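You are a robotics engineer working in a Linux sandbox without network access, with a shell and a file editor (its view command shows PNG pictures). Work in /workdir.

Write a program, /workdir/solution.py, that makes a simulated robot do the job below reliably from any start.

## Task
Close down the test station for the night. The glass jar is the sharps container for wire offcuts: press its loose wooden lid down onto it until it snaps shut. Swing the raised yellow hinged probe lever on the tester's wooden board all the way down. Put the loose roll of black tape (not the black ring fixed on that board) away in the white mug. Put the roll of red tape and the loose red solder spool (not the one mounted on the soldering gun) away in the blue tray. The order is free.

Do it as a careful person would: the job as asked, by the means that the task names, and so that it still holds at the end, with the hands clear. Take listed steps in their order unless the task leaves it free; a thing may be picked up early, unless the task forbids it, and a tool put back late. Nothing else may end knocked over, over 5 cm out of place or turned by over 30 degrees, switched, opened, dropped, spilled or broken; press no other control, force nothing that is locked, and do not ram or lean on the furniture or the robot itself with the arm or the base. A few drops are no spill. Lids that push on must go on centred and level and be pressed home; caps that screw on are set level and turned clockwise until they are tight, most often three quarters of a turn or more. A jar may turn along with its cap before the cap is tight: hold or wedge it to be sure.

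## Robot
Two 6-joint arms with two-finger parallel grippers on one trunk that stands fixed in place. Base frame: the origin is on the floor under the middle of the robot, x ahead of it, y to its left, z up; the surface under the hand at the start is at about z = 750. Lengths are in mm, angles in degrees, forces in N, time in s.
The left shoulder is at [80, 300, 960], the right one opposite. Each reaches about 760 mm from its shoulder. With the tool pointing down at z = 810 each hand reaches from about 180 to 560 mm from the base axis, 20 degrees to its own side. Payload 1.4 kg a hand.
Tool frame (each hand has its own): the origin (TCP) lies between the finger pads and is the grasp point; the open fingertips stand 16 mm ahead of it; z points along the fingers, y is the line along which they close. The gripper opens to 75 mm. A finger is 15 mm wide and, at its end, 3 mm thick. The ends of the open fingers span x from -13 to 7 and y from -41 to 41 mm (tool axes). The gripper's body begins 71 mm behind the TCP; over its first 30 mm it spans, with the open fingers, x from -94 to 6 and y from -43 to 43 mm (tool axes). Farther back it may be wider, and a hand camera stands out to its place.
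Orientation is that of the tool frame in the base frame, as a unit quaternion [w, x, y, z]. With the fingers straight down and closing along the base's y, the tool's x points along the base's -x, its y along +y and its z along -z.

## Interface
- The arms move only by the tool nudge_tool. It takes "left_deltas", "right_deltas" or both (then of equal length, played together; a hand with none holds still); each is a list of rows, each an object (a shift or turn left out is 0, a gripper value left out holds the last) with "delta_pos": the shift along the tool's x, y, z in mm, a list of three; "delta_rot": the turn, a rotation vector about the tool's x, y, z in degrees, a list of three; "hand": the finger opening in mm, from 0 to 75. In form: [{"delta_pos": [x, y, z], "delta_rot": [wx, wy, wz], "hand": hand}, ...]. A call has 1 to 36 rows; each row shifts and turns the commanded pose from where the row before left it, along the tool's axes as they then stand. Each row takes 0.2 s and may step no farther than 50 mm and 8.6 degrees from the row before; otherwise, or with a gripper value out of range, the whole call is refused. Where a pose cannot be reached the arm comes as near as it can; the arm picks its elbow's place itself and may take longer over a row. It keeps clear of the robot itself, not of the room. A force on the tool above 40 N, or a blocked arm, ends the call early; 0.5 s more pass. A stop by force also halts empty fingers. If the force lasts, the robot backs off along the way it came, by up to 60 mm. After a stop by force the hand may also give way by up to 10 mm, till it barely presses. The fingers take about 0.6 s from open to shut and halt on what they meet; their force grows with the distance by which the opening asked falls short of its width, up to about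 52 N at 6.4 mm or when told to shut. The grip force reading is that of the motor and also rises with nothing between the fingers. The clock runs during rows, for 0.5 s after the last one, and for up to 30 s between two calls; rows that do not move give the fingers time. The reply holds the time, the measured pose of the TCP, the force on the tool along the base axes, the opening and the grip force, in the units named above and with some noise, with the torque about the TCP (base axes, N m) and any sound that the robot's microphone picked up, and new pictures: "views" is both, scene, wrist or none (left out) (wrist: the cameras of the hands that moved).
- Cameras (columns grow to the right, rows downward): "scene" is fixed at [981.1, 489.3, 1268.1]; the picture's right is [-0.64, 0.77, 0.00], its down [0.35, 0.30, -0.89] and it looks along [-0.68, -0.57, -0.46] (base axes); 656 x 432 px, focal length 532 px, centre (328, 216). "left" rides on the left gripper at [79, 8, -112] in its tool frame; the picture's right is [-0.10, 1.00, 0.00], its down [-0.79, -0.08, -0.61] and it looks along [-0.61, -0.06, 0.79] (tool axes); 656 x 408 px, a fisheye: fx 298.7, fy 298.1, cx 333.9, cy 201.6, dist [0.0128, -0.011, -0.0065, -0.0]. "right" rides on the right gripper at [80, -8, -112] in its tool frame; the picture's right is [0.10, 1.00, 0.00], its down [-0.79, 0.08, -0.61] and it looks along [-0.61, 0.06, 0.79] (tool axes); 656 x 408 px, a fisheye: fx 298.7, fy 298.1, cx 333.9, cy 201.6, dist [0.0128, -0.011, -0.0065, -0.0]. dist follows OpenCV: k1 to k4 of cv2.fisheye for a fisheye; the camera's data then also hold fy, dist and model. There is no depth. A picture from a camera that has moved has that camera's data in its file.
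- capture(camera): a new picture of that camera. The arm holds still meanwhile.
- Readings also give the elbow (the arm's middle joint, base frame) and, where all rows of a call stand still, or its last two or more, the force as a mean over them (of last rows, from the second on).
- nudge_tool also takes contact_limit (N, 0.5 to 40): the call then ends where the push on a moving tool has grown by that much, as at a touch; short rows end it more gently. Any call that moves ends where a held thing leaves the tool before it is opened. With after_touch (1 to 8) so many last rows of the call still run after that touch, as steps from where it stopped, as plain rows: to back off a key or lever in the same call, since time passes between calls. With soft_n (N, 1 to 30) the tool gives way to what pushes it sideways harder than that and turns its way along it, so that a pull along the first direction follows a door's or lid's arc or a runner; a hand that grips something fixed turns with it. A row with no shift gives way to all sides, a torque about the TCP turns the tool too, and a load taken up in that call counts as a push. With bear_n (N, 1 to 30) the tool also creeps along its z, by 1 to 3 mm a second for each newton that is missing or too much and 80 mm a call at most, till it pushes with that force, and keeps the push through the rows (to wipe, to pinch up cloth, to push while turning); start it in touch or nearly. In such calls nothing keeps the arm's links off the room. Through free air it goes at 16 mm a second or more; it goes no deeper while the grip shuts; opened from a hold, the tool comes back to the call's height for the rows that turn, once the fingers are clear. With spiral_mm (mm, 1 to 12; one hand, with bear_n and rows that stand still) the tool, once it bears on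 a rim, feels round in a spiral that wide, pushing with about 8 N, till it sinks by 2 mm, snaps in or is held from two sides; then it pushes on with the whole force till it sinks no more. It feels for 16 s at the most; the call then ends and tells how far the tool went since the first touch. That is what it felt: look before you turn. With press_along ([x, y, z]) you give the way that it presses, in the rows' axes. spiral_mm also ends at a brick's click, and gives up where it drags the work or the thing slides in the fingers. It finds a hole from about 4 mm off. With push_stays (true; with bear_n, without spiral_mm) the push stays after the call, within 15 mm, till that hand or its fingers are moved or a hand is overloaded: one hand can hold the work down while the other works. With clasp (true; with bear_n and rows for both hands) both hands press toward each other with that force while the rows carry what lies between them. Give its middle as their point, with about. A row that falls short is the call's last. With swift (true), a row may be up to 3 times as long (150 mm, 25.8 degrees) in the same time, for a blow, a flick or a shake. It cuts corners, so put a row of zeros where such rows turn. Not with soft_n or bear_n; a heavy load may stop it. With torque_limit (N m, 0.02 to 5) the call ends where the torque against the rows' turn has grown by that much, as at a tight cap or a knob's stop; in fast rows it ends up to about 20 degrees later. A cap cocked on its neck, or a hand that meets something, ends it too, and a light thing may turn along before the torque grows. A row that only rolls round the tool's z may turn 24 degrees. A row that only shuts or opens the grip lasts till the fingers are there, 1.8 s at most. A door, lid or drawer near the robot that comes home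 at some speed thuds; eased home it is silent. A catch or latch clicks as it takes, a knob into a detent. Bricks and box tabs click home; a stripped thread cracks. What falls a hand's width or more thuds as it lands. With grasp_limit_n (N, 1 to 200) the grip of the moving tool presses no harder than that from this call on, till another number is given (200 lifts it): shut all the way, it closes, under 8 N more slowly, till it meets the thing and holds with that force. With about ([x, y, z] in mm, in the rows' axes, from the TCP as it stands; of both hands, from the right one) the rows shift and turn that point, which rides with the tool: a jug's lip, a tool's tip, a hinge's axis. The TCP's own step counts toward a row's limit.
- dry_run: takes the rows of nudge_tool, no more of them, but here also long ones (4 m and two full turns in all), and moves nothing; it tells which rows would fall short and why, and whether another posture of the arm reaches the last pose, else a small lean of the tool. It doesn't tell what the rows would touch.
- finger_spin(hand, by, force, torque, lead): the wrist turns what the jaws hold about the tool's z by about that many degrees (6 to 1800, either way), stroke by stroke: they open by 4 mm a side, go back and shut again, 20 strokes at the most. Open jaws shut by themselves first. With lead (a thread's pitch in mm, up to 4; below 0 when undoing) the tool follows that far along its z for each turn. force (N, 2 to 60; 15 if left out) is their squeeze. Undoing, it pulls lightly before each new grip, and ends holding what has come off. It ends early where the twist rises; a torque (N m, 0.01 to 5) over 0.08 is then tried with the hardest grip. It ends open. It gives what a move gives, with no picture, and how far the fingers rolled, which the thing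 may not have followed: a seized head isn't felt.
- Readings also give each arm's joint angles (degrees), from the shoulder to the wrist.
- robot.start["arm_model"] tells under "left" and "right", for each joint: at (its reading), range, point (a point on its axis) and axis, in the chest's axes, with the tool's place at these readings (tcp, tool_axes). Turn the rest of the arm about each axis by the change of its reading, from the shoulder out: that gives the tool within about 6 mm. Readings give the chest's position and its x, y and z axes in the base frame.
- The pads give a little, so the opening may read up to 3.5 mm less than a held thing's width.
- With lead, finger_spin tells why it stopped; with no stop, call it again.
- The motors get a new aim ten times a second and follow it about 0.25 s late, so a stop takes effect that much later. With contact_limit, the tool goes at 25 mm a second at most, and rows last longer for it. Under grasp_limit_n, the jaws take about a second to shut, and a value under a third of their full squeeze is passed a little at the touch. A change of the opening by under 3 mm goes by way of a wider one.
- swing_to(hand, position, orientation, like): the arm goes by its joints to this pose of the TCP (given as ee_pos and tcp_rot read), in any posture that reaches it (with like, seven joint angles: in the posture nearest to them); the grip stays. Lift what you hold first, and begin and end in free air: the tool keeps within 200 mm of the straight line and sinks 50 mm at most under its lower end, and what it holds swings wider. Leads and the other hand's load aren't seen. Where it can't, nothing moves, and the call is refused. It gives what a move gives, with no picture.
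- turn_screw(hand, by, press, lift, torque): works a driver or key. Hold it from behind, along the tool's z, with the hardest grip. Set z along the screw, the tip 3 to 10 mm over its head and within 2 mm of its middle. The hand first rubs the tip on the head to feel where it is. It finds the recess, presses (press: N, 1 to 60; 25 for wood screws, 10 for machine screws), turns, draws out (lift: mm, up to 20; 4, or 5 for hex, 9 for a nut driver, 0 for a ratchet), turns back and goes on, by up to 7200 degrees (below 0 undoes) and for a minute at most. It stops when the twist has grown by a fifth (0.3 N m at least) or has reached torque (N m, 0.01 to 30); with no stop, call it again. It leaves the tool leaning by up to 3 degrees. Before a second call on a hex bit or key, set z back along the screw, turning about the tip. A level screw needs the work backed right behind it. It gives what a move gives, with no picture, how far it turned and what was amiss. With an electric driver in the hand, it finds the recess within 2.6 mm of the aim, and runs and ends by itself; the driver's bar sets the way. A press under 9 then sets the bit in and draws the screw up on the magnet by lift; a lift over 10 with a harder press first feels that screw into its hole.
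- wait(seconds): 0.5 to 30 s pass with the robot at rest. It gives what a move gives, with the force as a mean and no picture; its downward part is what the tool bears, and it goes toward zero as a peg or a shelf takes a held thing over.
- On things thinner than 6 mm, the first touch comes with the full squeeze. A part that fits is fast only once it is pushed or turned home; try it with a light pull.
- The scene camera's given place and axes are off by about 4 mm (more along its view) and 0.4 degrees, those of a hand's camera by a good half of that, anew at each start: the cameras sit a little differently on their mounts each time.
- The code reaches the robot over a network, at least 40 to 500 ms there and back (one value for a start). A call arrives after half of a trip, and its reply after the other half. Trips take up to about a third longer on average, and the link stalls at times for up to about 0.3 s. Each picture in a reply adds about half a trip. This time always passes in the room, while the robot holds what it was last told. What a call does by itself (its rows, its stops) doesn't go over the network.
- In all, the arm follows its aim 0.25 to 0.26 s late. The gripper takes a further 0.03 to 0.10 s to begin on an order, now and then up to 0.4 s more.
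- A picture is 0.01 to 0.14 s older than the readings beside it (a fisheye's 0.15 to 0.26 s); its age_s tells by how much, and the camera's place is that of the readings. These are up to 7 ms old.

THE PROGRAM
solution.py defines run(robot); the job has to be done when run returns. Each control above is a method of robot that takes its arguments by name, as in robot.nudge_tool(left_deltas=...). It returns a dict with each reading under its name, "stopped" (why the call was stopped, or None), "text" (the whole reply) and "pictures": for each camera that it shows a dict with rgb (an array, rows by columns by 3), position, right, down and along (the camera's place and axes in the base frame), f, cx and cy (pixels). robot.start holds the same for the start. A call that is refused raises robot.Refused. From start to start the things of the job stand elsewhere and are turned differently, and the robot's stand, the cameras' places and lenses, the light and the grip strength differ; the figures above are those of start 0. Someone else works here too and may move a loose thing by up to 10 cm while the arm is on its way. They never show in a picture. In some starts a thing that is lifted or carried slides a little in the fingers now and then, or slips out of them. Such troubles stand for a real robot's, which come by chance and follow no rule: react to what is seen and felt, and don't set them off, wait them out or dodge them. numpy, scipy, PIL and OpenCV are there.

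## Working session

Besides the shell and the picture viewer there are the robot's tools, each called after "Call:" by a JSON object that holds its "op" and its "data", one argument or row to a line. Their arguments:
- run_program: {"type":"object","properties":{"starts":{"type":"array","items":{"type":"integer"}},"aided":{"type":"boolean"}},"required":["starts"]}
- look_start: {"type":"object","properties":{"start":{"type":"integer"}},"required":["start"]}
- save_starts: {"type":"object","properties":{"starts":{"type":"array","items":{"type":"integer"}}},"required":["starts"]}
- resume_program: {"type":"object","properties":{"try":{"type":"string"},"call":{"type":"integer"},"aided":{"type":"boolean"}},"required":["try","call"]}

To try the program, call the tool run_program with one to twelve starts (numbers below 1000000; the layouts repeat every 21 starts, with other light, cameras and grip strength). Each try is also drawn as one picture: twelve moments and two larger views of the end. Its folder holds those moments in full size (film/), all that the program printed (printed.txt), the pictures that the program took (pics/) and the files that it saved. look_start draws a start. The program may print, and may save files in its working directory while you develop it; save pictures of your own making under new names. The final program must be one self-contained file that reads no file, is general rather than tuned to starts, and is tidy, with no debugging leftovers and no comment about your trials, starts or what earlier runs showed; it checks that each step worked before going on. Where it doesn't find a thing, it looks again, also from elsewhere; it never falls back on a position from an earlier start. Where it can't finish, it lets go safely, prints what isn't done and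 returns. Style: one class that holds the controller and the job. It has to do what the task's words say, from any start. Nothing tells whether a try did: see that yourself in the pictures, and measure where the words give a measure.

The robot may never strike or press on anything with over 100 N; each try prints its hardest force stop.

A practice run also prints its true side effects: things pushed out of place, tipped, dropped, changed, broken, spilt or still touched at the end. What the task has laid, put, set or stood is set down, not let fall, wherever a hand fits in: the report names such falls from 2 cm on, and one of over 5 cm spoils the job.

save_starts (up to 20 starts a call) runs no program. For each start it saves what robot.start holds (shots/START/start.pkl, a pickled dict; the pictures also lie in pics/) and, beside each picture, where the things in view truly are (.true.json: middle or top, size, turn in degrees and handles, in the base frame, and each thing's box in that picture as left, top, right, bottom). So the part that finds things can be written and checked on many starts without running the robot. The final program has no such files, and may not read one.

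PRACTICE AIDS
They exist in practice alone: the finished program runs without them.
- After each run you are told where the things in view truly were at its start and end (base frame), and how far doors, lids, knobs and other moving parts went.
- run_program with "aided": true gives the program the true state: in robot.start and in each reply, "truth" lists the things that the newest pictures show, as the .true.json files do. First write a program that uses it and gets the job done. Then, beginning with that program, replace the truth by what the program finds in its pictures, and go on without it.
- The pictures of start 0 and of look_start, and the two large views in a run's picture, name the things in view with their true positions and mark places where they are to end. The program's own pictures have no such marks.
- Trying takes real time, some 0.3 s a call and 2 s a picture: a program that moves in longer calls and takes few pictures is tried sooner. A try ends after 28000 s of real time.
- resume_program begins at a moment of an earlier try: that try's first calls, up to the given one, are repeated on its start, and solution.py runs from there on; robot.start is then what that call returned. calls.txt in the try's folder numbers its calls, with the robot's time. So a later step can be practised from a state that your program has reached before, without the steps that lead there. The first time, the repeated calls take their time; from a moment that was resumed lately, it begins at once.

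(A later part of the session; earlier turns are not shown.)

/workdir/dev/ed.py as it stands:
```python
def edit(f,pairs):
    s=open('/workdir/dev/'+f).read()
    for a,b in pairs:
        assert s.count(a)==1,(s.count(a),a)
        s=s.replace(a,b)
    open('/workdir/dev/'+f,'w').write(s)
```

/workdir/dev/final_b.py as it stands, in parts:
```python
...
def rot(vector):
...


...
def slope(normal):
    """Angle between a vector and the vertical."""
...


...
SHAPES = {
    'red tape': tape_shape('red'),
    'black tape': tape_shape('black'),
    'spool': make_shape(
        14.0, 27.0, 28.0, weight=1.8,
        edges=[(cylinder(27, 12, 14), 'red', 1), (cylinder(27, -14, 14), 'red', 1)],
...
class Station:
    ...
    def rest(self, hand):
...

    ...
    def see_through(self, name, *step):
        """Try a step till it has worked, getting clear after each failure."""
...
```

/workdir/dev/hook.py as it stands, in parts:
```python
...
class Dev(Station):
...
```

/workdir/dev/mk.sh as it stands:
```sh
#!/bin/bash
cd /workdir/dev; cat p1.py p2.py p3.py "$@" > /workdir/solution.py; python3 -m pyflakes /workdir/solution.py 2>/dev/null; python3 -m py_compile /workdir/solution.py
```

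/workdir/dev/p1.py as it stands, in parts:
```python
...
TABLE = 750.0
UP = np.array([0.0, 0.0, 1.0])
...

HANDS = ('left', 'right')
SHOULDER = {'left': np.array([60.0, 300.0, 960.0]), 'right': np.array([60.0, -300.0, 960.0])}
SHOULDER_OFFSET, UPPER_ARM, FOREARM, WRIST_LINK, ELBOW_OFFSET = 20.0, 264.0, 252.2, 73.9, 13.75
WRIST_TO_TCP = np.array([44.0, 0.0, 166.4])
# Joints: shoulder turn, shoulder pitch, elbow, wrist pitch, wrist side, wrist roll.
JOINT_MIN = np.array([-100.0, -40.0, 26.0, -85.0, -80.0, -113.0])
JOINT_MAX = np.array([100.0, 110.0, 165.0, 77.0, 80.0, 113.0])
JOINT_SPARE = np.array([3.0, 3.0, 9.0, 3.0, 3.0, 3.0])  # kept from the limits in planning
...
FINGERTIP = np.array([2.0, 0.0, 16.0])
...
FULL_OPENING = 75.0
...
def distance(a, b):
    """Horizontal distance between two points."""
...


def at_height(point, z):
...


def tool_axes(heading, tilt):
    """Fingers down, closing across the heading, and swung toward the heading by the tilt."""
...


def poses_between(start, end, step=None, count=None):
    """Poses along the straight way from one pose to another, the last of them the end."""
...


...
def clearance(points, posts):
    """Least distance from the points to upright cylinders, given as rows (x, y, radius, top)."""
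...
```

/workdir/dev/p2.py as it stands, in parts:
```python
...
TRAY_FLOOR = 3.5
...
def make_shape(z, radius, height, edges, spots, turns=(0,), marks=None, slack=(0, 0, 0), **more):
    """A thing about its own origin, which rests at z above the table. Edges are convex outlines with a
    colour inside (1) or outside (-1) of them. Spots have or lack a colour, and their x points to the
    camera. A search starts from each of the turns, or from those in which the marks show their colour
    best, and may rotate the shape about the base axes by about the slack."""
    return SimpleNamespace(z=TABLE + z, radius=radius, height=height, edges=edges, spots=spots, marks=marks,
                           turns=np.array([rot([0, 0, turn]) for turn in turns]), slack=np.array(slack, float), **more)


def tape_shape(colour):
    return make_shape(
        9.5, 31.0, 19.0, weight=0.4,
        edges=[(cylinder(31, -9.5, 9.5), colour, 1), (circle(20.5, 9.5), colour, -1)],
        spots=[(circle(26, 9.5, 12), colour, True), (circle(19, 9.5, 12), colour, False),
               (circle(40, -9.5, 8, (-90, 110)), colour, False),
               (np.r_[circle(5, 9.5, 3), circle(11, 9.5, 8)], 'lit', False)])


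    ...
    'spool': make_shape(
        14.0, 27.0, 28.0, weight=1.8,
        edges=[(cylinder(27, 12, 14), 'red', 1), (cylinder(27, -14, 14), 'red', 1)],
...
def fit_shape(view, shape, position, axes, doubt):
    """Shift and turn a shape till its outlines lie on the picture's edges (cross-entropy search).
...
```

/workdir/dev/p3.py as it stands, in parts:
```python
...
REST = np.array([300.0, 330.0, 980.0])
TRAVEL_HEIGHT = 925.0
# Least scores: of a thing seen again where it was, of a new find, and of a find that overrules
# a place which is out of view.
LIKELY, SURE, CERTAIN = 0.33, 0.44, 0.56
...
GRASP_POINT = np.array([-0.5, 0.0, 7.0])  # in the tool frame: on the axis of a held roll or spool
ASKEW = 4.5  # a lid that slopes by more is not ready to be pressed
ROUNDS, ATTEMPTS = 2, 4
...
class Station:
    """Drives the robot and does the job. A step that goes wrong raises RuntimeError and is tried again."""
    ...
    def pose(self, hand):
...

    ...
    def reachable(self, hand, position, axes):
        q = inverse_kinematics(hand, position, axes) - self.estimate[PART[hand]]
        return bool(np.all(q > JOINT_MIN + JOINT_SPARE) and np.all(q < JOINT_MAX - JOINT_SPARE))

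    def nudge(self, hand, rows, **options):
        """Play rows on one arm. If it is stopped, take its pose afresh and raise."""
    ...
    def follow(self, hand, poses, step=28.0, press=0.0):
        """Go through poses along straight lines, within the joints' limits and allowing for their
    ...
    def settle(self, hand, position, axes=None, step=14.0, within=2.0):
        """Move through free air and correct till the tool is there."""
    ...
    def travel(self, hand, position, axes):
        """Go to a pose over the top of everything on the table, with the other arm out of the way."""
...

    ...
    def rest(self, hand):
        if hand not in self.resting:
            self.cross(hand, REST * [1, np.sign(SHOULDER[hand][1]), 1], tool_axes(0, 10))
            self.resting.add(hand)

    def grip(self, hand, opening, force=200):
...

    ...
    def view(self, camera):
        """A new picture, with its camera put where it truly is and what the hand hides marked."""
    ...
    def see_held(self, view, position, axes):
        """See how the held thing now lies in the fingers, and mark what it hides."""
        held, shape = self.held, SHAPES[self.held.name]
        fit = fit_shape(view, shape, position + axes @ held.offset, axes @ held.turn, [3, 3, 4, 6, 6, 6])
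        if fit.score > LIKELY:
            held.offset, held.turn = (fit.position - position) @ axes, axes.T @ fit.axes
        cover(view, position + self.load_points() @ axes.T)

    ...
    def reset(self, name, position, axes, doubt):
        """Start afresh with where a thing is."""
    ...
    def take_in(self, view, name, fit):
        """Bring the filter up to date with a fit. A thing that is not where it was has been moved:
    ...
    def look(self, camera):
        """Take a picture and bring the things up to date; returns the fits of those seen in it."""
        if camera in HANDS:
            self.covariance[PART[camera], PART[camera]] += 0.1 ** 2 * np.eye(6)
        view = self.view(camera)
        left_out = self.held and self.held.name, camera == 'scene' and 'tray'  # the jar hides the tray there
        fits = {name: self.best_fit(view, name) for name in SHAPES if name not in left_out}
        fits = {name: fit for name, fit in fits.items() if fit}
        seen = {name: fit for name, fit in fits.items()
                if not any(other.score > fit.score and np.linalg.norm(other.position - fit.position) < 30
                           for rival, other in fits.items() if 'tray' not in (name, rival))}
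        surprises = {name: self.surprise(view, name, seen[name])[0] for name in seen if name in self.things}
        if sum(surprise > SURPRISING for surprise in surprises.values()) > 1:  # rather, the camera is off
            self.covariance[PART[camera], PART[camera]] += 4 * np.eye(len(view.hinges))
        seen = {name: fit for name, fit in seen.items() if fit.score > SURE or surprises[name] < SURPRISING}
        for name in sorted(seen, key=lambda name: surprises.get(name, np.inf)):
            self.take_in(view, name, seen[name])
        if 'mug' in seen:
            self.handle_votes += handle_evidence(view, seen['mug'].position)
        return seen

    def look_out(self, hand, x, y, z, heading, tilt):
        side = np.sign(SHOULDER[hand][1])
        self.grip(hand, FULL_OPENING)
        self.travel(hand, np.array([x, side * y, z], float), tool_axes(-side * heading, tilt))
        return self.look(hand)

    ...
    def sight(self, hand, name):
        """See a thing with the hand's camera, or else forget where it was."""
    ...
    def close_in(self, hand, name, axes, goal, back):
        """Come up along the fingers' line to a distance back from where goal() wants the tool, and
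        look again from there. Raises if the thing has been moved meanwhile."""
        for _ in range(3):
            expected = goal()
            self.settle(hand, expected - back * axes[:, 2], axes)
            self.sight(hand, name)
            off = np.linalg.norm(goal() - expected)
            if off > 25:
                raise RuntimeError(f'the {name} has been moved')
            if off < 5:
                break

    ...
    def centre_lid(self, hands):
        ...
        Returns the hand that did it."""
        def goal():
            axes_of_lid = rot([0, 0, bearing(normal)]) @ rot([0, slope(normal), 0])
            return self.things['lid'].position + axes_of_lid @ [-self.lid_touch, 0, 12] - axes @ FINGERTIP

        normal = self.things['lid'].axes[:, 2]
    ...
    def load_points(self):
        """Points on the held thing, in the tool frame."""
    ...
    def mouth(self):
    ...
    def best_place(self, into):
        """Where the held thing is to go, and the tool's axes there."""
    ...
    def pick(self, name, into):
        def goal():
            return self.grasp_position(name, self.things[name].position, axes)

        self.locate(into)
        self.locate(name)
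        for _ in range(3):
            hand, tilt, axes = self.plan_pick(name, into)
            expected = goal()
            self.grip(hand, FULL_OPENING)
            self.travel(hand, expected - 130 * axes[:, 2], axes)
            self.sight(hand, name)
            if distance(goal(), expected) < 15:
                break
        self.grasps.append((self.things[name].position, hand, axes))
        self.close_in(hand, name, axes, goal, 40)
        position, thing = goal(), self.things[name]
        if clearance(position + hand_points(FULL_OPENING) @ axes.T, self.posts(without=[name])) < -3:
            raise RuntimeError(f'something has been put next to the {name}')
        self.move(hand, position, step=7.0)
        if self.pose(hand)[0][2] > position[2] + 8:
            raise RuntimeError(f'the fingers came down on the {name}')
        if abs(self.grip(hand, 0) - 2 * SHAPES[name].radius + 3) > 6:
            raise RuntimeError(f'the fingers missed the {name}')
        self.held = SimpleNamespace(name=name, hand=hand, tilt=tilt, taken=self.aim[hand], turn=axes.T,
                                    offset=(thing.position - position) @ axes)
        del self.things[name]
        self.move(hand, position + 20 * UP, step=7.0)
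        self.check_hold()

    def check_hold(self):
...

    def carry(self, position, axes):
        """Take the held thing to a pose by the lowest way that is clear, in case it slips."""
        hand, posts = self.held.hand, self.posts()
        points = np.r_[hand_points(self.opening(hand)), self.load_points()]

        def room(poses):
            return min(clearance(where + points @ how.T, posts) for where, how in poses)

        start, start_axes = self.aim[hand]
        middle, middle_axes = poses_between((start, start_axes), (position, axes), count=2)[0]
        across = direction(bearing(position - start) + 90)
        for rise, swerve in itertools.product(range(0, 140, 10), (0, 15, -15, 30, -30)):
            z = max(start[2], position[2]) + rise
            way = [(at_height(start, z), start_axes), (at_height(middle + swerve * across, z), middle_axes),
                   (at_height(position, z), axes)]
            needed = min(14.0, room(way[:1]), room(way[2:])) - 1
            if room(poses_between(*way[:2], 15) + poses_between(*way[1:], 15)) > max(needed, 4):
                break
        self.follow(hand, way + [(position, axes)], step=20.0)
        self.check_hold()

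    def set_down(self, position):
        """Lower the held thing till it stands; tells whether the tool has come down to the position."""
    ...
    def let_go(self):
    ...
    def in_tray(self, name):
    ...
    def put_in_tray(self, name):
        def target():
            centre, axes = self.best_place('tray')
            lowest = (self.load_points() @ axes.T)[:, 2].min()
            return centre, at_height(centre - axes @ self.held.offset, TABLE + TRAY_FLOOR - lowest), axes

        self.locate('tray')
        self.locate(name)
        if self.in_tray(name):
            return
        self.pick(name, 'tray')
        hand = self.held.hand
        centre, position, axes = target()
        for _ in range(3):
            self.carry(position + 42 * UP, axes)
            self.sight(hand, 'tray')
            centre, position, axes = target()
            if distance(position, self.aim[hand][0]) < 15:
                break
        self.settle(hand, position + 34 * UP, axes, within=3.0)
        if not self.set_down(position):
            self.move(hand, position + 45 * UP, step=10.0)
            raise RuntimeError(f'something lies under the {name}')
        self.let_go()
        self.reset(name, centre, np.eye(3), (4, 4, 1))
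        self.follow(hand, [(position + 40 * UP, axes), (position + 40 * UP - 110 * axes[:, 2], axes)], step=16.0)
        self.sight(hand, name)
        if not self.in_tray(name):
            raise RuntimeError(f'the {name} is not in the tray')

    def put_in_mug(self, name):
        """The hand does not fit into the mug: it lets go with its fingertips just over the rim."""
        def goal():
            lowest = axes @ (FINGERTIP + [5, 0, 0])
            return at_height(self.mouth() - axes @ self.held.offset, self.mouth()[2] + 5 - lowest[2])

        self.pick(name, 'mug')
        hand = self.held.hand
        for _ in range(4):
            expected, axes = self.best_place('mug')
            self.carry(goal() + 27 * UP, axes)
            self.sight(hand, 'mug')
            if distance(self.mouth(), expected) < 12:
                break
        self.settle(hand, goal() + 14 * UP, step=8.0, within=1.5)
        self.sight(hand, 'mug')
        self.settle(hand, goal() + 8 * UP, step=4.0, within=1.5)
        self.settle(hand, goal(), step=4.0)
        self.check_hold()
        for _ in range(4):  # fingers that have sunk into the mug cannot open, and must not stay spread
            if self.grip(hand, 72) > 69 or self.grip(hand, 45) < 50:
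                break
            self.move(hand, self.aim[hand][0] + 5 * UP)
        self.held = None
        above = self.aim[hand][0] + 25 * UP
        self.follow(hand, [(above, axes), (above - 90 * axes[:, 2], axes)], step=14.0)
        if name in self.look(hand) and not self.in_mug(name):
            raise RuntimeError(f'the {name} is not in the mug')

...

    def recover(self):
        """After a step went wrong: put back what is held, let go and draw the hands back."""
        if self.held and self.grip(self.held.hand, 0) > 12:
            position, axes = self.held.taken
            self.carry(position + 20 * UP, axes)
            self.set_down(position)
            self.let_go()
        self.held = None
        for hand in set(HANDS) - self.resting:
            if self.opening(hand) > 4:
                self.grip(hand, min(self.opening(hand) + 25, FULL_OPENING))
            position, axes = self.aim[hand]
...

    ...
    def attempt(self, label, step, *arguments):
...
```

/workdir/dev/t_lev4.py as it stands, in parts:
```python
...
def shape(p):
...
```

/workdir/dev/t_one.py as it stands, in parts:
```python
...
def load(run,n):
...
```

```bash
cd /workdir/dev; mkdir -p v4; cp p1.py p2.py p3.py v4/; cat > patch5.py <<'E'
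from ed import edit
edit('p3.py',[
("""TRAVEL_HEIGHT = 925.0
""","""TRAVEL_HEIGHT = 925.0
OVERREACH = 205.0  # how far a hand may go past the robot's middle, where the other one rests
"""),
("""ASKEW = 4.5""","""SLIDE = 22.0  # how far a held thing may sink in the fingers without falling out
ASKEW = 4.5"""),
("""        return bool(np.all(q > JOINT_MIN + JOINT_SPARE) and np.all(q < JOINT_MAX - JOINT_SPARE))
""","""        return bool(np.all(q > JOINT_MIN + JOINT_SPARE) and np.all(q < JOINT_MAX - JOINT_SPARE)
                    and -SIDE[hand] * position[1] < OVERREACH)
"""),
("REST * [1, np.sign(SHOULDER[hand][1]), 1]","REST * [1, SIDE[hand], 1]"),
("""        side = np.sign(SHOULDER[hand][1])
        self.grip(hand, FULL_OPENING)
        self.travel(hand, np.array([x, side * y, z], float), tool_axes(-side * heading, tilt))
""","""        self.grip(hand, FULL_OPENING)
        self.travel(hand, np.array([x, SIDE[hand] * y, z], float), tool_axes(-SIDE[hand] * heading, tilt))
"""),
("""        fit = fit_shape(view, shape, position + axes @ held.offset, axes @ held.turn, [3, 3, 4, 6, 6, 6])
        if fit.score > LIKELY:
""","""        fits = [fit_shape(view, shape, position + axes @ held.offset - sunk * UP, axes @ held.turn, [3, 3, 4, 6, 6, 6])
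                for sunk in np.linspace(0, SLIDE, 4)]
        fit = max(fits, key=lambda fit: fit.score * (1.1 if fit is fits[0] else 1))
        if fit.score > LIKELY:
"""),
("""        for name in sorted(seen, key=lambda name: surprises.get(name, np.inf)):
            self.take_in(view, name, seen[name])
        if 'mug' in seen:
""","""        riders = {name: self.things[name].position - self.things['tray'].position
                  for name in ('red tape', 'spool') if name in self.things.keys() - seen and self.in_tray(name)}
        for name in sorted(seen, key=lambda name: surprises.get(name, np.inf)):
            self.take_in(view, name, seen[name])
        for name, offset in riders.items():  # what lies unseen in the tray goes along with it
            if distance(self.things[name].position, self.things['tray'].position + offset) > 15:
                self.reset(name, self.things['tray'].position + offset, np.eye(3), (10, 10, 1))
        if 'mug' in seen:
"""),
("tilt=tilt, taken=self.aim[hand], turn=axes.T,","tilt=tilt, taken=(thing.position, axes), turn=axes.T,"),
('''    def carry(self, position, axes):
        """Take the held thing to a pose by the lowest way that is clear, in case it slips."""
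''','''    def low_way(self, position, axes):
        """The poses of the lowest way that is clear for the hand and the held thing."""
'''),
('''        self.follow(hand, way + [(position, axes)], step=20.0)
        self.check_hold()
''','''        corners = [self.aim[hand], *way, (position, axes)]
        return [pose for leg in zip(corners, corners[1:]) for pose in poses_between(*leg, 20.0)]

    def carry(self, goal):
        """Take the held thing to the pose that goal() gives, low in case it slips out. It may also sink
        in the fingers: stop before it would then meet something, and see how it hangs."""
        def safe(pose):
            points = pose[0] + self.load_points() @ pose[1].T
            return clearance(points - SLIDE * UP, posts) > min(clearance(points, posts) - 1, 10)

        hand, posts, way = self.held.hand, self.posts(), self.low_way(*goal())
        safe_part = list(itertools.takewhile(safe, way))
        if len(safe_part) < len(way):
            self.follow(hand, safe_part or [self.aim[hand]])
            self.check_hold()
            self.look(hand)
            way = self.low_way(*goal())
        self.follow(hand, way)
        self.check_hold()
'''),
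('''        def target():
            centre, axes = self.best_place('tray')
            lowest = (self.load_points() @ axes.T)[:, 2].min()
            return centre, at_height(centre - axes @ self.held.offset, TABLE + TRAY_FLOOR - lowest), axes
''','''        def goal(above=42):
            centre, axes = self.best_place('tray')
            lowest = (self.load_points() @ axes.T)[:, 2].min()
            return at_height(centre - axes @ self.held.offset, TABLE + TRAY_FLOOR + above - lowest), axes
'''),
('''        centre, position, axes = target()
        for _ in range(3):
            self.carry(position + 42 * UP, axes)
            self.sight(hand, 'tray')
            centre, position, axes = target()
            if distance(position, self.aim[hand][0]) < 15:
''','''        for _ in range(3):
            self.carry(goal)
            self.sight(hand, 'tray')
            position, axes = goal(above=0)
            if distance(position, self.aim[hand][0]) < 15:
'''),
('''        self.let_go()
        self.reset(name, centre, np.eye(3), (4, 4, 1))
''','''        self.reset(name, position + axes @ self.held.offset, np.eye(3), (4, 4, 1))
        self.let_go()
'''),
('''        def goal():
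            lowest = axes @ (FINGERTIP + [5, 0, 0])
            return at_height(self.mouth() - axes @ self.held.offset, self.mouth()[2] + 5 - lowest[2])
''','''        def goal(above=27):
            lowest = axes @ (FINGERTIP + [5, 0, 0])
            return at_height(self.mouth() - axes @ self.held.offset, self.mouth()[2] + 5 + above - lowest[2]), axes
'''),
("self.carry(goal() + 27 * UP, axes)","self.carry(goal)"),
("self.settle(hand, goal() + 14 * UP, step=8.0, within=1.5)","self.settle(hand, *goal(14), step=8.0, within=1.5)"),
("""        self.settle(hand, goal() + 8 * UP, step=4.0, within=1.5)
        self.settle(hand, goal(), step=4.0)
""","""        self.settle(hand, *goal(8), step=4.0, within=1.5)
        self.settle(hand, *goal(0), step=4.0)
"""),
('''    def recover(self):
''','''    def put_back(self):
        """Set the held thing down where it was taken or, if the way there is barred, where it is."""
        def goal(above=20):
            return centre + above * UP - axes @ self.held.offset, axes

        hand, (centre, axes) = self.held.hand, self.held.taken
        if self.attempt('putting back', self.carry, goal):
            self.set_down(goal(above=0)[0])
        else:
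            while self.aim[hand][0][2] > TABLE and self.set_down(self.aim[hand][0] - 6 * UP):
                pass
        self.let_go()

    def recover(self):
'''),
('''            position, axes = self.held.taken
            self.carry(position + 20 * UP, axes)
            self.set_down(position)
            self.let_go()
''','''            self.put_back()
'''),
])
edit('p1.py',[("""HANDS = ('left', 'right')
SHOULDER = {'left': np.array([60.0, 300.0, 960.0]), 'right': np.array([60.0, -300.0, 960.0])}
""","""HANDS = ('left', 'right')
SIDE = {'left': 1, 'right': -1}
SHOULDER = {hand: np.array([60.0, SIDE[hand] * 300.0, 960.0]) for hand in HANDS}
""")])
E
python3 patch5.py; awk 'length>120' p1.py p2.py p3.py
cat > t_held2.py <<'E'
"""see_held on recorded pictures: as is, and with the prior raised as if the thing had slid"""
import glob,pickle,numpy as np,copy
from multiprocessing import Pool
exec(''.join(open(f'/workdir/dev/p{i}.py').read() for i in (1,2,3)))
np.set_printoptions(precision=1,suppress=True,linewidth=190)
def one(f):
    s=pickle.load(open(f,'rb')); h=s.get('held')
    if not h or not s['truth'] or s['cam']!=h['hand'] or len(s['mem']['estimate'])!=36: return
    out=[]
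    for up in (0,7,13,19):
        R=SimpleNamespace(start=s['state'],capture=lambda camera:{'pictures':{camera:s['pic']}})
        S=Station(R); S.estimate=s['mem']['estimate']; S.mounts=copy.deepcopy(s['mem']['mounts']); p,A=S.pose(h['hand'])
        c=[np.array(t['centre']) for t in s['truth'] if t['name']==('solder spool' if h['name']=='spool' else 'insulating tape')]
        if not c: return
        c=min(c,key=lambda c:np.linalg.norm(c-p))
        S.held=SimpleNamespace(**h); S.held.offset=h['offset']+up*UP@A; S.view(h['hand']); out.append(p+A@S.held.offset-c)
    return h['name'],f[14:],np.array(out)
if __name__=='__main__':
    rs=[r for r in Pool(6).map(one,sorted(glob.glob('/workdir/runs/0[23]*/snap*.pkl')),20) if r]
    for n in ('red tape','spool','black tape'):
        r=[x for x in rs if x[0]==n]; e=np.array([x[2] for x in r]); print(n,len(r))
        for i,up in enumerate((0,7,13,19)): print('  up',up,'z err',np.percentile(e[:,i,2],[0,5,50,95,100]),'xy',np.percentile(np.linalg.norm(e[:,i,:2],axis=1),[50,95,100]))
E
timeout 560 python3 t_held2.py
```

```text
red tape 49
  up 0 z err [-2.6 -1.6  2.2  6.2  6.9] xy [ 5.2 11.1 12.3]
  up 7 z err [-2.2 -1.3  2.4  6.4  7.1] xy [ 4.9 11.1 12.4]
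  up 13 z err [-2.1 -1.2  2.5  6.6  7.5] xy [ 5.1 11.2 12.5]
  up 19 z err [-2.4 -1.   2.6  6.7  7.8] xy [ 5.2 11.1 12.5]
spool 47
  up 0 z err [-4.2 -0.7  2.7  5.8  9.2] xy [ 4.4 12.8 15.2]
  up 7 z err [-4.1 -0.5  3.1  8.9 17.5] xy [ 4.3 12.5 15.3]
  up 13 z err [-4.2 -0.4  3.3 11.4 18.1] xy [ 4.2 12.7 15.2]
  up 19 z err [-4.1 -0.4  3.  13.  17.9] xy [ 4.4 12.7 15.1]
black tape 94
  up 0 z err [-1.7 -1.1  1.1  3.2  5.1] xy [ 7.1 11.  13.8]
  up 7 z err [-1.7 -1.   1.2  3.3  5.1] xy [ 7.1 11.3 14. ]
  up 13 z err [-1.7 -0.8  1.3  3.5 30.3] xy [ 6.9 11.6 14. ]
  up 19 z err [-1.3 -1.   1.2 19.4 37. ] xy [ 7.  11.5 13.9]
```

```bash
cd /workdir/dev; cat > t_held3.py <<'E'
from t_held2 import *
def det(f):
    r=one(f)
    if not r or r[0]!='spool': return
    s=pickle.load(open(f,'rb')); h=s['held']
    R=SimpleNamespace(start=s['state'],capture=lambda camera:{'pictures':{camera:s['pic']}})
    S=Station(R); S.estimate=s['mem']['estimate']; S.mounts=copy.deepcopy(s['mem']['mounts']); p,A=S.pose(h['hand'])
    S.held=SimpleNamespace(**h); S.see_held=lambda *a:None; v=S.view(h['hand'])
    fits=[fit_shape(v,SHAPES['spool'],p+A@h['offset']+u*UP,A@h['turn'],[3,3,4,6,6,6]) for u in (19,12,4,-3)]
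    return r[1],h['tilt'],r[2][:,2],np.array([f.score for f in fits])*100,np.array([(f.position-p-A@h['offset'])[2] for f in fits]),np.array([slope(f.axes[:,2]) for f in fits])
if __name__=='__main__':
    rs=[r for r in Pool(6).map(det,sorted(glob.glob('/workdir/runs/0[23]*/snap*.pkl')),20) if r]
    for r in sorted(rs,key=lambda r:-r[2].max())[:9]: print(*r)
    print(np.percentile([r[3].max() for r in rs],[0,10,50,90]))
E
timeout 560 python3 t_held3.py
```

```text
021_start58/snap_022_left.pkl 12 [ 3.3 17.5 18.1 17.9] [41.7 53.  49.7 48.2] [12.6  9.3 -5.3 -5.4] [13.9 13.7  2.1  1.8]
021_start56/snap_020_left.pkl 12 [ 3.9  4.2 12.1 13.8] [53.7 58.9 58.8 58.5] [ 9.1 -0.5 -0.6 -0.9] [8.8 2.1 2.2 2.2]
035_start93/snap_018_left.pkl 12 [ 2.5 11.9 13.3 13.5] [59.7 60.3 55.4 55.8] [10.7 10.5 -0.2 -0.2] [5.3 5.3 0.3 0.2]
035_start202/snap_018_left.pkl 12 [ 3.9  3.9  9.9 11.8] [57.4 58.7 61.4 61.6] [8.6 6.8 0.7 0.5] [7.5 7.5 1.5 1.6]
024_start79/snap_022_left.pkl 12 [9.2 9.3 9.4 9.7] [59.6 60.  60.4 60.4] [8.7 8.4 8.2 8.1] [3.3 3.4 3.5 3.6]
025_start85/snap_018_left.pkl 12 [7.6 7.8 8.2 8.6] [66.9 67.  66.4 67. ] [6.4 5.8 5.5 4.8] [6.6 6.9 6.9 6.3]
022_start64/snap_018_left.pkl 12 [5.8 6.4 6.7 7.2] [64.1 65.1 64.7 64.3] [5.1 4.6 4.1 3.4] [5.8 5.8 5.9 6. ]
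024_start76/snap_018_left.pkl 12 [5.6 6.  6.1 5.9] [68.6 68.6 68.4 68.3] [1.6 1.7 1.7 1.2] [1.1 1.1 1.  1.2]
025_start78/snap_018_left.pkl 18 [4.4 4.9 5.  4.9] [17.9 73.4 73.2 73. ] [26.   1.1  0.8  0.4] [7.7 0.6 0.6 0.9]
[53.  58.7 65.3 71.7]
```

```bash
cd /workdir/dev; python3 - <<'E'
from ed import edit
edit('p3.py',[("fit = max(fits, key=lambda fit: fit.score * (1.1 if fit is fits[0] else 1))","fit = max(fits, key=lambda fit: fit.score)")])
E
timeout 500 python3 t_held2.py; sed -n 30,40p t_plan.py; timeout 200 python3 t_plan.py 2>&1 | cut -c1-170 | tail -23
```

```text
red tape 49
  up 0 z err [-2.9 -2.2  2.1  6.1  6.9] xy [ 5.3 11.4 12.3]
  up 7 z err [-2.7 -1.7  2.1  5.9  6.9] xy [ 5.4 11.5 12.3]
  up 13 z err [-2.3 -1.5  2.3  6.1  6.9] xy [ 5.2 11.2 12.3]
  up 19 z err [-2.4 -1.3  2.3  6.3  6.8] xy [ 5.2 11.1 12.3]
spool 47
  up 0 z err [-4.2 -0.7  2.5  5.8  9.2] xy [ 4.6 12.8 15.1]
  up 7 z err [-4.2 -0.7  2.7  8.5 17.5] xy [ 4.2 12.5 15.3]
  up 13 z err [-4.1 -0.5  2.8  8.7 18.1] xy [ 4.2 12.6 15.2]
  up 19 z err [-4.2 -0.9  2.9  8.5 17.9] xy [ 4.2 12.6 15.1]
black tape 94
  up 0 z err [-1.7 -1.2  1.   3.2  5.1] xy [ 7.1 10.9 13.7]
  up 7 z err [-1.7 -1.3  1.2  3.2  4.9] xy [ 6.9 11.1 13.7]
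  up 13 z err [-1.7 -1.2  1.2  3.3  5.2] xy [ 6.9 11.4 14. ]
  up 19 z err [-1.7 -1.1  1.2  4.1 37. ] xy [ 7.  11.2 13.9]
    return out
if __name__=='__main__':
    for s in range(int(sys.argv[1]),21,2): print(s,' | '.join(plan_all(layout(s))),flush=True)
Traceback (most recent call last):
  File "/workdir/dev/t_plan.py", line 32, in <module>
    for s in range(int(sys.argv[1]),21,2): print(s,' | '.join(plan_all(layout(s))),flush=True)
                       ~~~~~~~~^^^
IndexError: list index out of range
```

```bash
cd /workdir/dev; (timeout 400 python3 t_plan.py 0 > /tmp/pl0.txt 2>&1 & timeout 400 python3 t_plan.py 1 > /tmp/pl1.txt 2>&1; wait); cat /tmp/pl0.txt /tmp/pl1.txt | wc -l; grep -c '!!' /tmp/pl0.txt /tmp/pl1.txt; grep -h -E '^(3|0|8) ' /tmp/pl?.txt | cut -c1-170
cat > e15.py <<'E'
def run(robot):
    s=Dev(robot); s.tag='spool'
    for k,p,y in (('tray',(383,-149,765),-42),('red tape',(412,-175,763),0),('black tape',(590,133,759.5),0),('lid',(531,-63,838),0),('mug',(674,-5,797.5),0)):
        s.reset(k,np.array(p,float),rot([0,0,y]),(1,1,1))
    s.done={'lid','lever','red tape'}; s.resting={'right'}; real=s.pick
    def pick(name,into):
        p,R=s.pose('left'); s.aim['left']=p,R; c=np.array([506,86,764.])
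        s.held=SimpleNamespace(name=name,hand='left',tilt=12,taken=(c,R),turn=R.T,offset=(c-(p-20*UP))@R); s.things.pop(name); s.pick=real
    s.pick=pick; s.reset('spool',np.array([506,86,764.]),np.eye(3),(1,1,1))
    s.see_through('spool',s.put_in_tray,'spool'); s.see_through('black tape',s.put_in_mug,'black tape'); s.rest('left'); print(s.done)
E
./mk.sh hook.py e15.py
```

```text
21
/tmp/pl0.txt:0
/tmp/pl1.txt:0
0 red r t12 a0 c32 ->[44.  0.] c18 | spo l t12 a0 c18 ->[-44.  -0.] c21 | bla l t24 a0 c24 ->t54 a0 8
8 red l t12 a75 c23 ->[-44.  -0.] c18 | spo l t12 a0 c19 ->[44. -0.] c21 | bla l t30 a-0 c22 ->t38 a0 2
3 red r t36 a15 c12 ->[44.  0.] c16 | spo r t12 a0 c35 ->[-44.  -0.] c21 | bla l t12 a-0 c24 ->t12 a0 0
```

Call:
{"op": "resume_program", "data": {
  "try": "038_start4410",
  "call": 82,
  "aided": true
}}

```text
start 4410: the program ran to its end; ended at 200 s after 36 calls; force stops 0; side effects: none; picture: runs/042_start4410/film.png
truly, at the start (base frame, mm): glass storage jar middle [530.0, -64.0, 792.0], turned -135.0 degrees; probe lever middle [570.0, -281.0, 823.0], turned to 95.0 degrees (shut 0.0, open 95.0); insulating tape middle [590.0, 133.0, 759.0], turned 76.0 degrees; mug middle [658.0, 6.0, 797.0], turned 146.0 degrees; solder spool middle [506.0, 86.0, 764.0], turned -76.0 degrees; blue tray middle [385.0, -145.0, 765.0], turned -132.0 degrees; insulating tape middle [405.0, 11.0, 759.0], turned 130.0 degrees; kitchen scale tare button middle [162.0, -261.0, 769.0], slid to -0.0 (shut 0.0, open 2.0); kitchen scale middle [262.0, -283.0, 759.0], turned -135.0 degrees; lid middle [527.0, -67.0, 844.0], turned -135.0 degrees; soldering gun plug middle [490.0, 90.0, 665.0], turned -135.0 degrees
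truly, at the end (base frame, mm): glass storage jar middle [530.0, -64.0, 792.0], turned -135.0 degrees; probe lever middle [532.0, -244.0, 780.0], turned to -0.0 degrees (shut 0.0, open 95.0); mug middle [658.0, 6.0, 797.0], turned 146.0 degrees; solder spool middle [349.0, -118.0, 768.0], turned -106.0 degrees; blue tray middle [383.0, -149.0, 765.0], turned -132.0 degrees; insulating tape middle [412.0, -175.0, 763.0], turned 48.0 degrees; kitchen scale middle [262.0, -283.0, 759.0], turned -135.0 degrees; kitchen scale tare button middle [162.0, -261.0, 769.0], slid to -0.0 (shut 0.0, open 2.0); led tester cord middle [550.0, -379.0, 776.0]; fume fan plug middle [481.0, -566.0, 787.0], turned -135.0 degrees; led tester plug middle [552.0, -495.0, 787.0], turned -135.0 degrees; fume fan cord middle [612.0, -350.0, 761.0]; lid middle [531.0, -63.0, 838.0], turned -135.0 degrees; test button middle [660.0, -242.0, 817.0], slid to -0.0 (shut 0.0, open 4.0); short wire middle [539.0, -72.0, 756.0], turned -135.0 degrees; short wire middle [535.0, -68.0, 756.0], turned -135.0 degrees
truly, parts that move: probe lever turns from 0 (shut) to 95 (open) degrees: 95 at the start, -0 to 95 on the way, -0 at the end; kitchen scale tare button slides from 0 (shut) to 2 (open) mm: -0 at the start, -0 to -0 on the way, -0 at the end; pliers handle turns from 0 (shut) to 32 (open) degrees: 17 at the start, 17 to 17 on the way, 17 at the end; gun power switch slides from 0 (shut) to 8 (open) mm: 8 at the start, 8 to 8 on the way, 8 at the end; test button slides from 0 (shut) to 4 (open) mm: -0 at the start, -0 to -0 on the way, -0 at the end; voltage dial turns from -40 (shut) to 40 (open) degrees: 0 at the start, 0 to 0 on the way, 0 at the end; tester power switch slides from 0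 (shut) to 12 (open) mm: 0 at the start, 0 to 0 on the way, 0 at the end; fan switch slides from 0 (shut) to 12 (open) mm: 0 at the start, 0 to 0 on the way, 0 at the end
{'lid', 'lever', 'black tape', 'red tape', 'spool'}
```

```bash
cd /workdir/runs; cut -c1-190 042_start4410/log.txt; cd ../dev; ./mk.sh
```

```text
[140] ===== spool
[143] put_in_tray/carry l 10 aim [412.5 -30.9 815. ] err [ 5.1 -4.4 11.8] w 53.0
[143] LOOK 1 left red t:0.59(0,-0,0) black:0.73(0,-0,0) mug:0.48(0,-0,0) tray:0.50(-0,0,-0) HELD [ 2.2 -1.3 25.4] lean 1
[147] put_in_tray/carry l 8 aim [ 348.8 -116.8  835. ] err [ 5.1 -1.8 16. ] w 53.0
[147] LOOK 2 left mug:0.48(0,-0,0) lid:0.70(0,-0,0) s1@133 tray:0.55(-0,0,-0) HELD [ 1.6 -1.  26.5] lean 2
[149] put_in_tray/settle l 1 aim [ 348.5 -115.8  827.9] err [ 5.7 -1.7  9.9] w 53.0
[150] put_in_tray/settle l 1 aim [ 348.5 -115.8  827.9] err [2.7 0.7 4.6] w 53.0
[151] put_in_tray/settle l 1 aim [ 348.5 -115.8  827.9] err [ 1.7 -0.2  2.8] w 53.0
[153] put_in_tray/set_down l 7 aim [ 348.5 -115.8  791.9] err [0.5 0.4 2.5] w 53.0
[154] put_in_tray/let_go/grip l 1 aim [ 348.5 -115.8  791.9] err [0.6 0.5 2.8] w 64.7
[157] put_in_tray l 10 aim [335.5 -97.  941.5] err [-0.5 -0.8  1.4] w 64.7
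[157] LOOK 3 left red t:0.62(0,-0,0) black:0.48(0,-0,0) spool:0.70(1,-1,-0) mug:0.55(0,-0,0) lid:0.61(0,0,0) s1@107 tray:0.64(-1,0,-0)
[157] ===== black tape
[157] PLAN handle 72 146.0 left tilt 24 head -18 clear 38 0.1s
[159] put_in_mug/pick/grip l 1 aim [335.5 -97.  941.5] err [-0.6 -0.4  3.5] w 74.9
[163] put_in_mug/pick/travel/cross l 15 aim [536.5 149.7 889. ] err [-0.8 -6.4  4.5] w 74.9
[163] LOOK 4 left red t:0.62(0,-1,0) black:0.70(0,0,0) mug:0.54(0,0,-0) lid:0.65(0,0,0) s1@42 tray:0.53(-1,-0,0)
[167] pick/close_in/settle l 7 aim [571.4 139.  806.5] err [-1.  -7.5  4.4] w 74.9
[167] pick/close_in/settle l 1 aim [571.4 139.  806.5] err [ 0.8 -3.1  2. ] w 74.9
[168] pick/close_in/settle l 1 aim [571.4 139.  806.5] err [-0.1 -1.2 -0.1] w 74.9
[168] LOOK 5 left black:0.68(0,0,0) lid:0.53(0,0,0) s1@75
[171] put_in_mug/pick l 6 aim [587.  134.2 770. ] err [-0.6 -0.9  1.3] w 74.9
[173] put_in_mug/pick/grip l 1 aim [587.  134.2 770. ] err [ 1.1 -1.7  2.4] w 60.5
[174] put_in_mug/pick l 3 aim [587.  134.2 790. ] err [ 2.3 -0.8  2.5] w 60.5
[177] put_in_mug/carry l 11 aim [636.7  49.8 892. ] err [ 4.   2.4 -0. ] w 60.5
[177] LOOK 6 left mug:0.49(0,-0,0) lid:0.58(1,0,0) s1@124 HELD [ 2.1 -0.2 13.2] lean 18
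[181] put_in_mug/carry l 6 aim [665.6  -0.4 892.2] err [3.2 2.8 5.7] w 60.5
[181] LOOK 7 left mug:0.59(0,-0,0) lid:0.41(1,0,0) s1@-150 HELD [ 2.5  0.5 13.1] lean 30
[183] put_in_mug/settle l 2 aim [665.5  -1.1 879.2] err [2.9 2.8 8.1] w 60.5
[184] put_in_mug/settle l 1 aim [665.5  -1.1 879.2] err [ 0.4  2.5 -1.8] w 60.5
[185] put_in_mug/settle l 1 aim [665.5  -1.1 879.2] err [0.7 0.1 3. ] w 60.5
[186] put_in_mug/settle l 1 aim [665.5  -1.1 879.2] err [ 0.5  1.  -1.7] w 60.5
[186] LOOK 8 left mug:0.45(0,-0,0) lid:0.40(1,0,0) s0@19 HELD [ 2.5 -0.2 12.9] lean 30
[189] put_in_mug/settle l 2 aim [665.9  -0.6 873.2] err [0.  0.6 1.5] w 60.5
[190] put_in_mug/settle l 3 aim [665.9  -0.6 865.2] err [0.8 1.  1.3] w 60.5
[191] put_in_mug/grip l 1 aim [665.9  -0.6 865.2] err [ 2.4 -1.3  1.1] w 71.8
[194] put_in_mug l 9 aim [600.7  31.8 943.1] err [ 0.8  1.  -1.1] w 71.8
[194] LOOK 9 left mug:0.64(-0,-0,0) lid:0.48(1,-0,0) s1@8
[200] <module>/rest/cross l 18 aim [300. 330. 980.] err [ 3.3 -0.6 -6.9] w 71.8
```

```bash
cd /workdir/dev; python3 - <<'E'
from ed import edit
edit('p3.py',[
("SLIDE = 22.0  # how far a held thing may sink in the fingers without falling out\n",""),
("for sunk in np.linspace(0, SLIDE, 4)]","for sunk in np.linspace(0, shape.slide, 4)]"),
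("            return clearance(points - SLIDE * UP, posts) > min(clearance(points, posts) - 1, 10)",
 "            sunk = points - SHAPES[self.held.name].slide * UP\n            return clearance(sunk, posts) > min(clearance(points, posts) - 1, 10)"),
])
edit('p2.py',[
("9.5, 31.0, 19.0, weight=0.4,","9.5, 31.0, 19.0, weight=0.4, slide=14.0,"),
("14.0, 27.0, 28.0, weight=1.8,","14.0, 27.0, 28.0, weight=1.8, slide=22.0,"),
('''best, and may rotate the shape about the base axes by about the slack."""''','''best, and may rotate the shape about the base axes by about the slack. Things that are carried also have
    a weight and a slide, which is how far they may sink in the fingers without falling out."""'''),
])
E
awk 'length>120' p1.py p2.py p3.py
cat > t_ride.py <<'E'
from t_held2 import *
f=sorted(glob.glob('/workdir/runs/035_start93/snap_018*'))[0]; s=pickle.load(open(f,'rb'))
R=SimpleNamespace(start=s['state'],capture=lambda camera:{'pictures':{camera:s['pic']}})
for shift in ([0,0,0],[50,-40,0],[-30,60,0]):
    S=Station(R); m=copy.deepcopy(s['mem']); [setattr(S,k,v) for k,v in m.items()]; S.held=SimpleNamespace(**s['held'])
    true=S.things['red tape'].position.copy()
    for k in ('tray','red tape'): S.reset(k,S.things[k].position+shift,S.things[k].axes,(1,1,1))
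    bf=S.best_fit; S.best_fit=lambda v,n: None if n=='red tape' else bf(v,n)
    seen=S.look(s['cam']); print(shift,list(seen),S.things['red tape'].position-true)
E
python3 t_ride.py
cat > e16.py <<'E'
def run(robot):
    s=Dev(robot); s.tag='spool'
    for k,p,y in (('tray',(383,-149,765),-42),('red tape',(412,-175,763),0),('black tape',(590,133,759.5),0),('lid',(531,-63,838),0),('mug',(674,-5,797.5),0)):
        s.reset(k,np.array(p,float),rot([0,0,y]),(1,1,1))
    s.done={'lid','lever','red tape'}; s.resting={'right'}
    p,R=s.pose('left'); s.aim['left']=p,R; c=np.array([506,86,764.])
    s.held=SimpleNamespace(name='spool',hand='left',tilt=12,taken=(c,R),turn=R.T,offset=(c-(p-20*UP))@R)
    s.carry(lambda:(np.array([349,-117,815.]),R)); s.look('left'); s.recover()
    s.pick('spool','tray'); h=s.held.hand; s.carry(lambda:(np.array([430,20,815.]),s.aim[h][1])); real=s.carry
    def barred(goal): raise RuntimeError('barred')
    s.carry=barred; s.recover(); s.carry=real
    s.see_through('spool',s.put_in_tray,'spool'); s.rest('left'); print(s.done)
E
./mk.sh hook.py e16.py
```

```text
[0, 0, 0] ['mug', 'lid', 'tray'] [0. 0. 0.]
[50, -40, 0] ['mug', 'lid', 'tray'] [-1.1 -2.2 -0.3]
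[-30, 60, 0] ['mug', 'lid', 'tray'] [-1.1 -2.3 -0.3]
```

Call:
{"op": "resume_program", "data": {
  "try": "038_start4410",
  "call": 82,
  "aided": true
}}

```text
start 4410: the program crashed; ended at 143 s after 1 calls; force stops 0; side effects: solder spool was let fall 4 cm into its place; picture: runs/043_start4410/film.png
truly, at the start (base frame, mm): glass storage jar middle [530.0, -64.0, 792.0], turned -135.0 degrees; probe lever middle [570.0, -281.0, 823.0], turned to 95.0 degrees (shut 0.0, open 95.0); insulating tape middle [590.0, 133.0, 759.0], turned 76.0 degrees; mug middle [658.0, 6.0, 797.0], turned 146.0 degrees; solder spool middle [506.0, 86.0, 764.0], turned -76.0 degrees; blue tray middle [385.0, -145.0, 765.0], turned -132.0 degrees; insulating tape middle [405.0, 11.0, 759.0], turned 130.0 degrees; kitchen scale tare button middle [162.0, -261.0, 769.0], slid to -0.0 (shut 0.0, open 2.0); kitchen scale middle [262.0, -283.0, 759.0], turned -135.0 degrees; lid middle [527.0, -67.0, 844.0], turned -135.0 degrees; soldering gun plug middle [490.0, 90.0, 665.0], turned -135.0 degrees
truly, at the end (base frame, mm): glass storage jar middle [530.0, -64.0, 792.0], turned -135.0 degrees; probe lever middle [532.0, -244.0, 780.0], turned to -0.0 degrees (shut 0.0, open 95.0); insulating tape middle [590.0, 133.0, 759.0], turned 76.0 degrees; mug middle [658.0, 6.0, 797.0], turned 146.0 degrees; solder spool middle [480.0, 36.0, 764.0], turned -75.0 degrees; blue tray middle [383.0, -149.0, 765.0], turned -132.0 degrees; insulating tape middle [412.0, -175.0, 763.0], turned 48.0 degrees; lid middle [531.0, -63.0, 838.0], turned -135.0 degrees; short wire middle [526.0, -59.0, 756.0], turned -135.0 degrees; short wire middle [535.0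, -68.0, 756.0], turned -135.0 degrees; soldering gun plug middle [490.0, 90.0, 665.0], turned -135.0 degrees; kitchen scale middle [262.0, -283.0, 759.0], turned -135.0 degrees; kitchen scale tare button middle [162.0, -261.0, 769.0], slid to -0.0 (shut 0.0, open 2.0); test button middle [660.0, -242.0, 817.0], slid to -0.0 (shut 0.0, open 4.0); led tester cord middle [550.0, -379.0, 776.0]; voltage dial middle [696.0, -212.0, 820.0], turned to 0.0 degrees (shut -40.0, open 40.0)
truly, parts that move: probe lever turns from 0 (shut) to 95 (open) degrees: 95 at the start, -0 to 95 on the way, -0 at the end; kitchen scale tare button slides from 0 (shut) to 2 (open) mm: -0 at the start, -0 to -0 on the way, -0 at the end; pliers handle turns from 0 (shut) to 32 (open) degrees: 17 at the start, 17 to 17 on the way, 17 at the end; gun power switch slides from 0 (shut) to 8 (open) mm: 8 at the start, 8 to 8 on the way, 8 at the end; test button slides from 0 (shut) to 4 (open) mm: -0 at the start, -0 to -0 on the way, -0 at the end; voltage dial turns from -40 (shut) to 40 (open) degrees: 0 at the start, 0 to 0 on the way, 0 at the end
Traceback (most recent call last):
  File "solution.py", line 1304, in run
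    s.carry(lambda:(np.array([349,-117,815.]),R)); s.look('left'); s.recover()
    ~~~~~~~^^^^^^^^^^^^^^^^^^^^^^^^^^^^^^^^^^^^^^
  File "solution.py", line 1077, in carry
    self.follow(hand, safe_part or [self.aim[hand]])
    ~~~~~~~~~~~^^^^^^^^^^^^^^^^^^^^^^^^^^^^^^^^^^^^^
  File "solution.py", line 534, in follow
    self.nudge(hand, rows)
    ~~~~~~~~~~^^^^^^^^^^^^
  File "solution.py", line 1268, in nudge
    try: super().nudge(hand,rows,**o)
         ~~~~~~~~~~~~~^^^^^^^^^^^^^^^
  File "solution.py", line 509, in nudge
    raise RuntimeError(trouble)
RuntimeError: stopped in row 10 (left hand): the held thing left the tool; the commanded pose is now the measured one
```

```bash
cd /workdir/runs; grep -E "put_back|recover|putting|HELD" 043_start4410/log.txt | sed -E 's/(red t|black|mug|lid|tray):[^ ]+ //g' | cut -c1-150; cd ../dev; ./mk.sh
```

```text
(no output)
```

```bash
cd /workdir/dev; cat > e16.py <<'E'
def run(robot):
    s=Dev(robot); s.tag='spool'
    for k,p,y in (('tray',(383,-149,765),-42),('red tape',(412,-175,763),0),('black tape',(590,133,759.5),0),('lid',(531,-63,838),0),('mug',(674,-5,797.5),0),('spool',(506,86,764),0)):
        s.reset(k,np.array(p,float),rot([0,0,y]),(1,1,1))
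    s.done={'lid','lever','red tape'}; s.resting={'right'}; real=s.carry
    def barred(goal): raise RuntimeError('barred')
    def go(p):
        s.pick('spool','tray'); h=s.held.hand; R=s.aim[h][1]; s.carry(lambda:(np.array(p,float),R)); s.look(h)
    s.attempt('a',go,(349,-117,815)); s.attempt('recovery',s.recover)
    s.attempt('b',go,(440,20,815)); s.carry=barred; s.attempt('recovery',s.recover); s.carry=real
    s.see_through('spool',s.put_in_tray,'spool'); s.rest('left'); print(s.done)
E
./mk.sh hook.py e16.py
```

```text
(no output)
```

Call:
{"op": "resume_program", "data": {
  "try": "038_start4410",
  "call": 75,
  "aided": true
}}

```text
start 4410: the program ran to its end; ended at 242 s after 66 calls; force stops 0; side effects: none; picture: runs/044_start4410/film.png
truly, at the start (base frame, mm): glass storage jar middle [530.0, -64.0, 792.0], turned -135.0 degrees; probe lever middle [570.0, -281.0, 823.0], turned to 95.0 degrees (shut 0.0, open 95.0); insulating tape middle [590.0, 133.0, 759.0], turned 76.0 degrees; mug middle [658.0, 6.0, 797.0], turned 146.0 degrees; solder spool middle [506.0, 86.0, 764.0], turned -76.0 degrees; blue tray middle [385.0, -145.0, 765.0], turned -132.0 degrees; insulating tape middle [405.0, 11.0, 759.0], turned 130.0 degrees; kitchen scale tare button middle [162.0, -261.0, 769.0], slid to -0.0 (shut 0.0, open 2.0); kitchen scale middle [262.0, -283.0, 759.0], turned -135.0 degrees; lid middle [527.0, -67.0, 844.0], turned -135.0 degrees; soldering gun plug middle [490.0, 90.0, 665.0], turned -135.0 degrees
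truly, at the end (base frame, mm): glass storage jar middle [544.0, -69.0, 792.0], turned -143.0 degrees; probe lever middle [532.0, -244.0, 780.0], turned to -0.0 degrees (shut 0.0, open 95.0); insulating tape middle [590.0, 133.0, 759.0], turned 76.0 degrees; mug middle [658.0, 6.0, 797.0], turned 146.0 degrees; solder spool middle [349.0, -120.0, 768.0], turned -85.0 degrees; blue tray middle [383.0, -149.0, 765.0], turned -132.0 degrees; insulating tape middle [412.0, -175.0, 763.0], turned 48.0 degrees; kitchen scale middle [262.0, -283.0, 759.0], turned -135.0 degrees; kitchen scale tare button middle [162.0, -261.0, 769.0], slid to -0.0 (shut 0.0, open 2.0); led tester cord middle [550.0, -379.0, 776.0]; fume fan plug middle [481.0, -566.0, 787.0], turned -135.0 degrees; led tester plug middle [552.0, -495.0, 787.0], turned -135.0 degrees; fume fan cord middle [612.0, -350.0, 761.0]; lid middle [544.0, -69.0, 838.0], turned -142.0 degrees; test button middle [660.0, -242.0, 817.0], slid to -0.0 (shut 0.0, open 4.0); short wire middle [550.0, -78.0, 756.0], turned -141.0 degrees
truly, parts that move: probe lever turns from 0 (shut) to 95 (open) degrees: 95 at the start, -0 to 95 on the way, -0 at the end; kitchen scale tare button slides from 0 (shut) to 2 (open) mm: -0 at the start, -0 to -0 on the way, -0 at the end; test button slides from 0 (shut) to 4 (open) mm: -0 at the start, -0 to -0 on the way, -0 at the end; voltage dial turns from -40 (shut) to 40 (open) degrees: 0 at the start, 0 to 0 on the way, 0 at the end; tester power switch slides from 0 (shut) to 12 (open) mm: 0 at the start, 0 to 0 on the way, 0 at the end; top bench drawer unit drawer slides from 0 (shut) to 315 (open) mm: 0 at the start, 0 to 0 on the way, 0 at the end; pliers handle turns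 from 0 (shut) to 32 (open) degrees: 17 at the start, 17 to 17 on the way, 17 at the end; gun power switch slides from 0 (shut) to 8 (open) mm: 8 at the start, 8 to 8 on the way, 8 at the end
putting back: barred
{'lever', 'spool', 'lid', 'red tape'}
```

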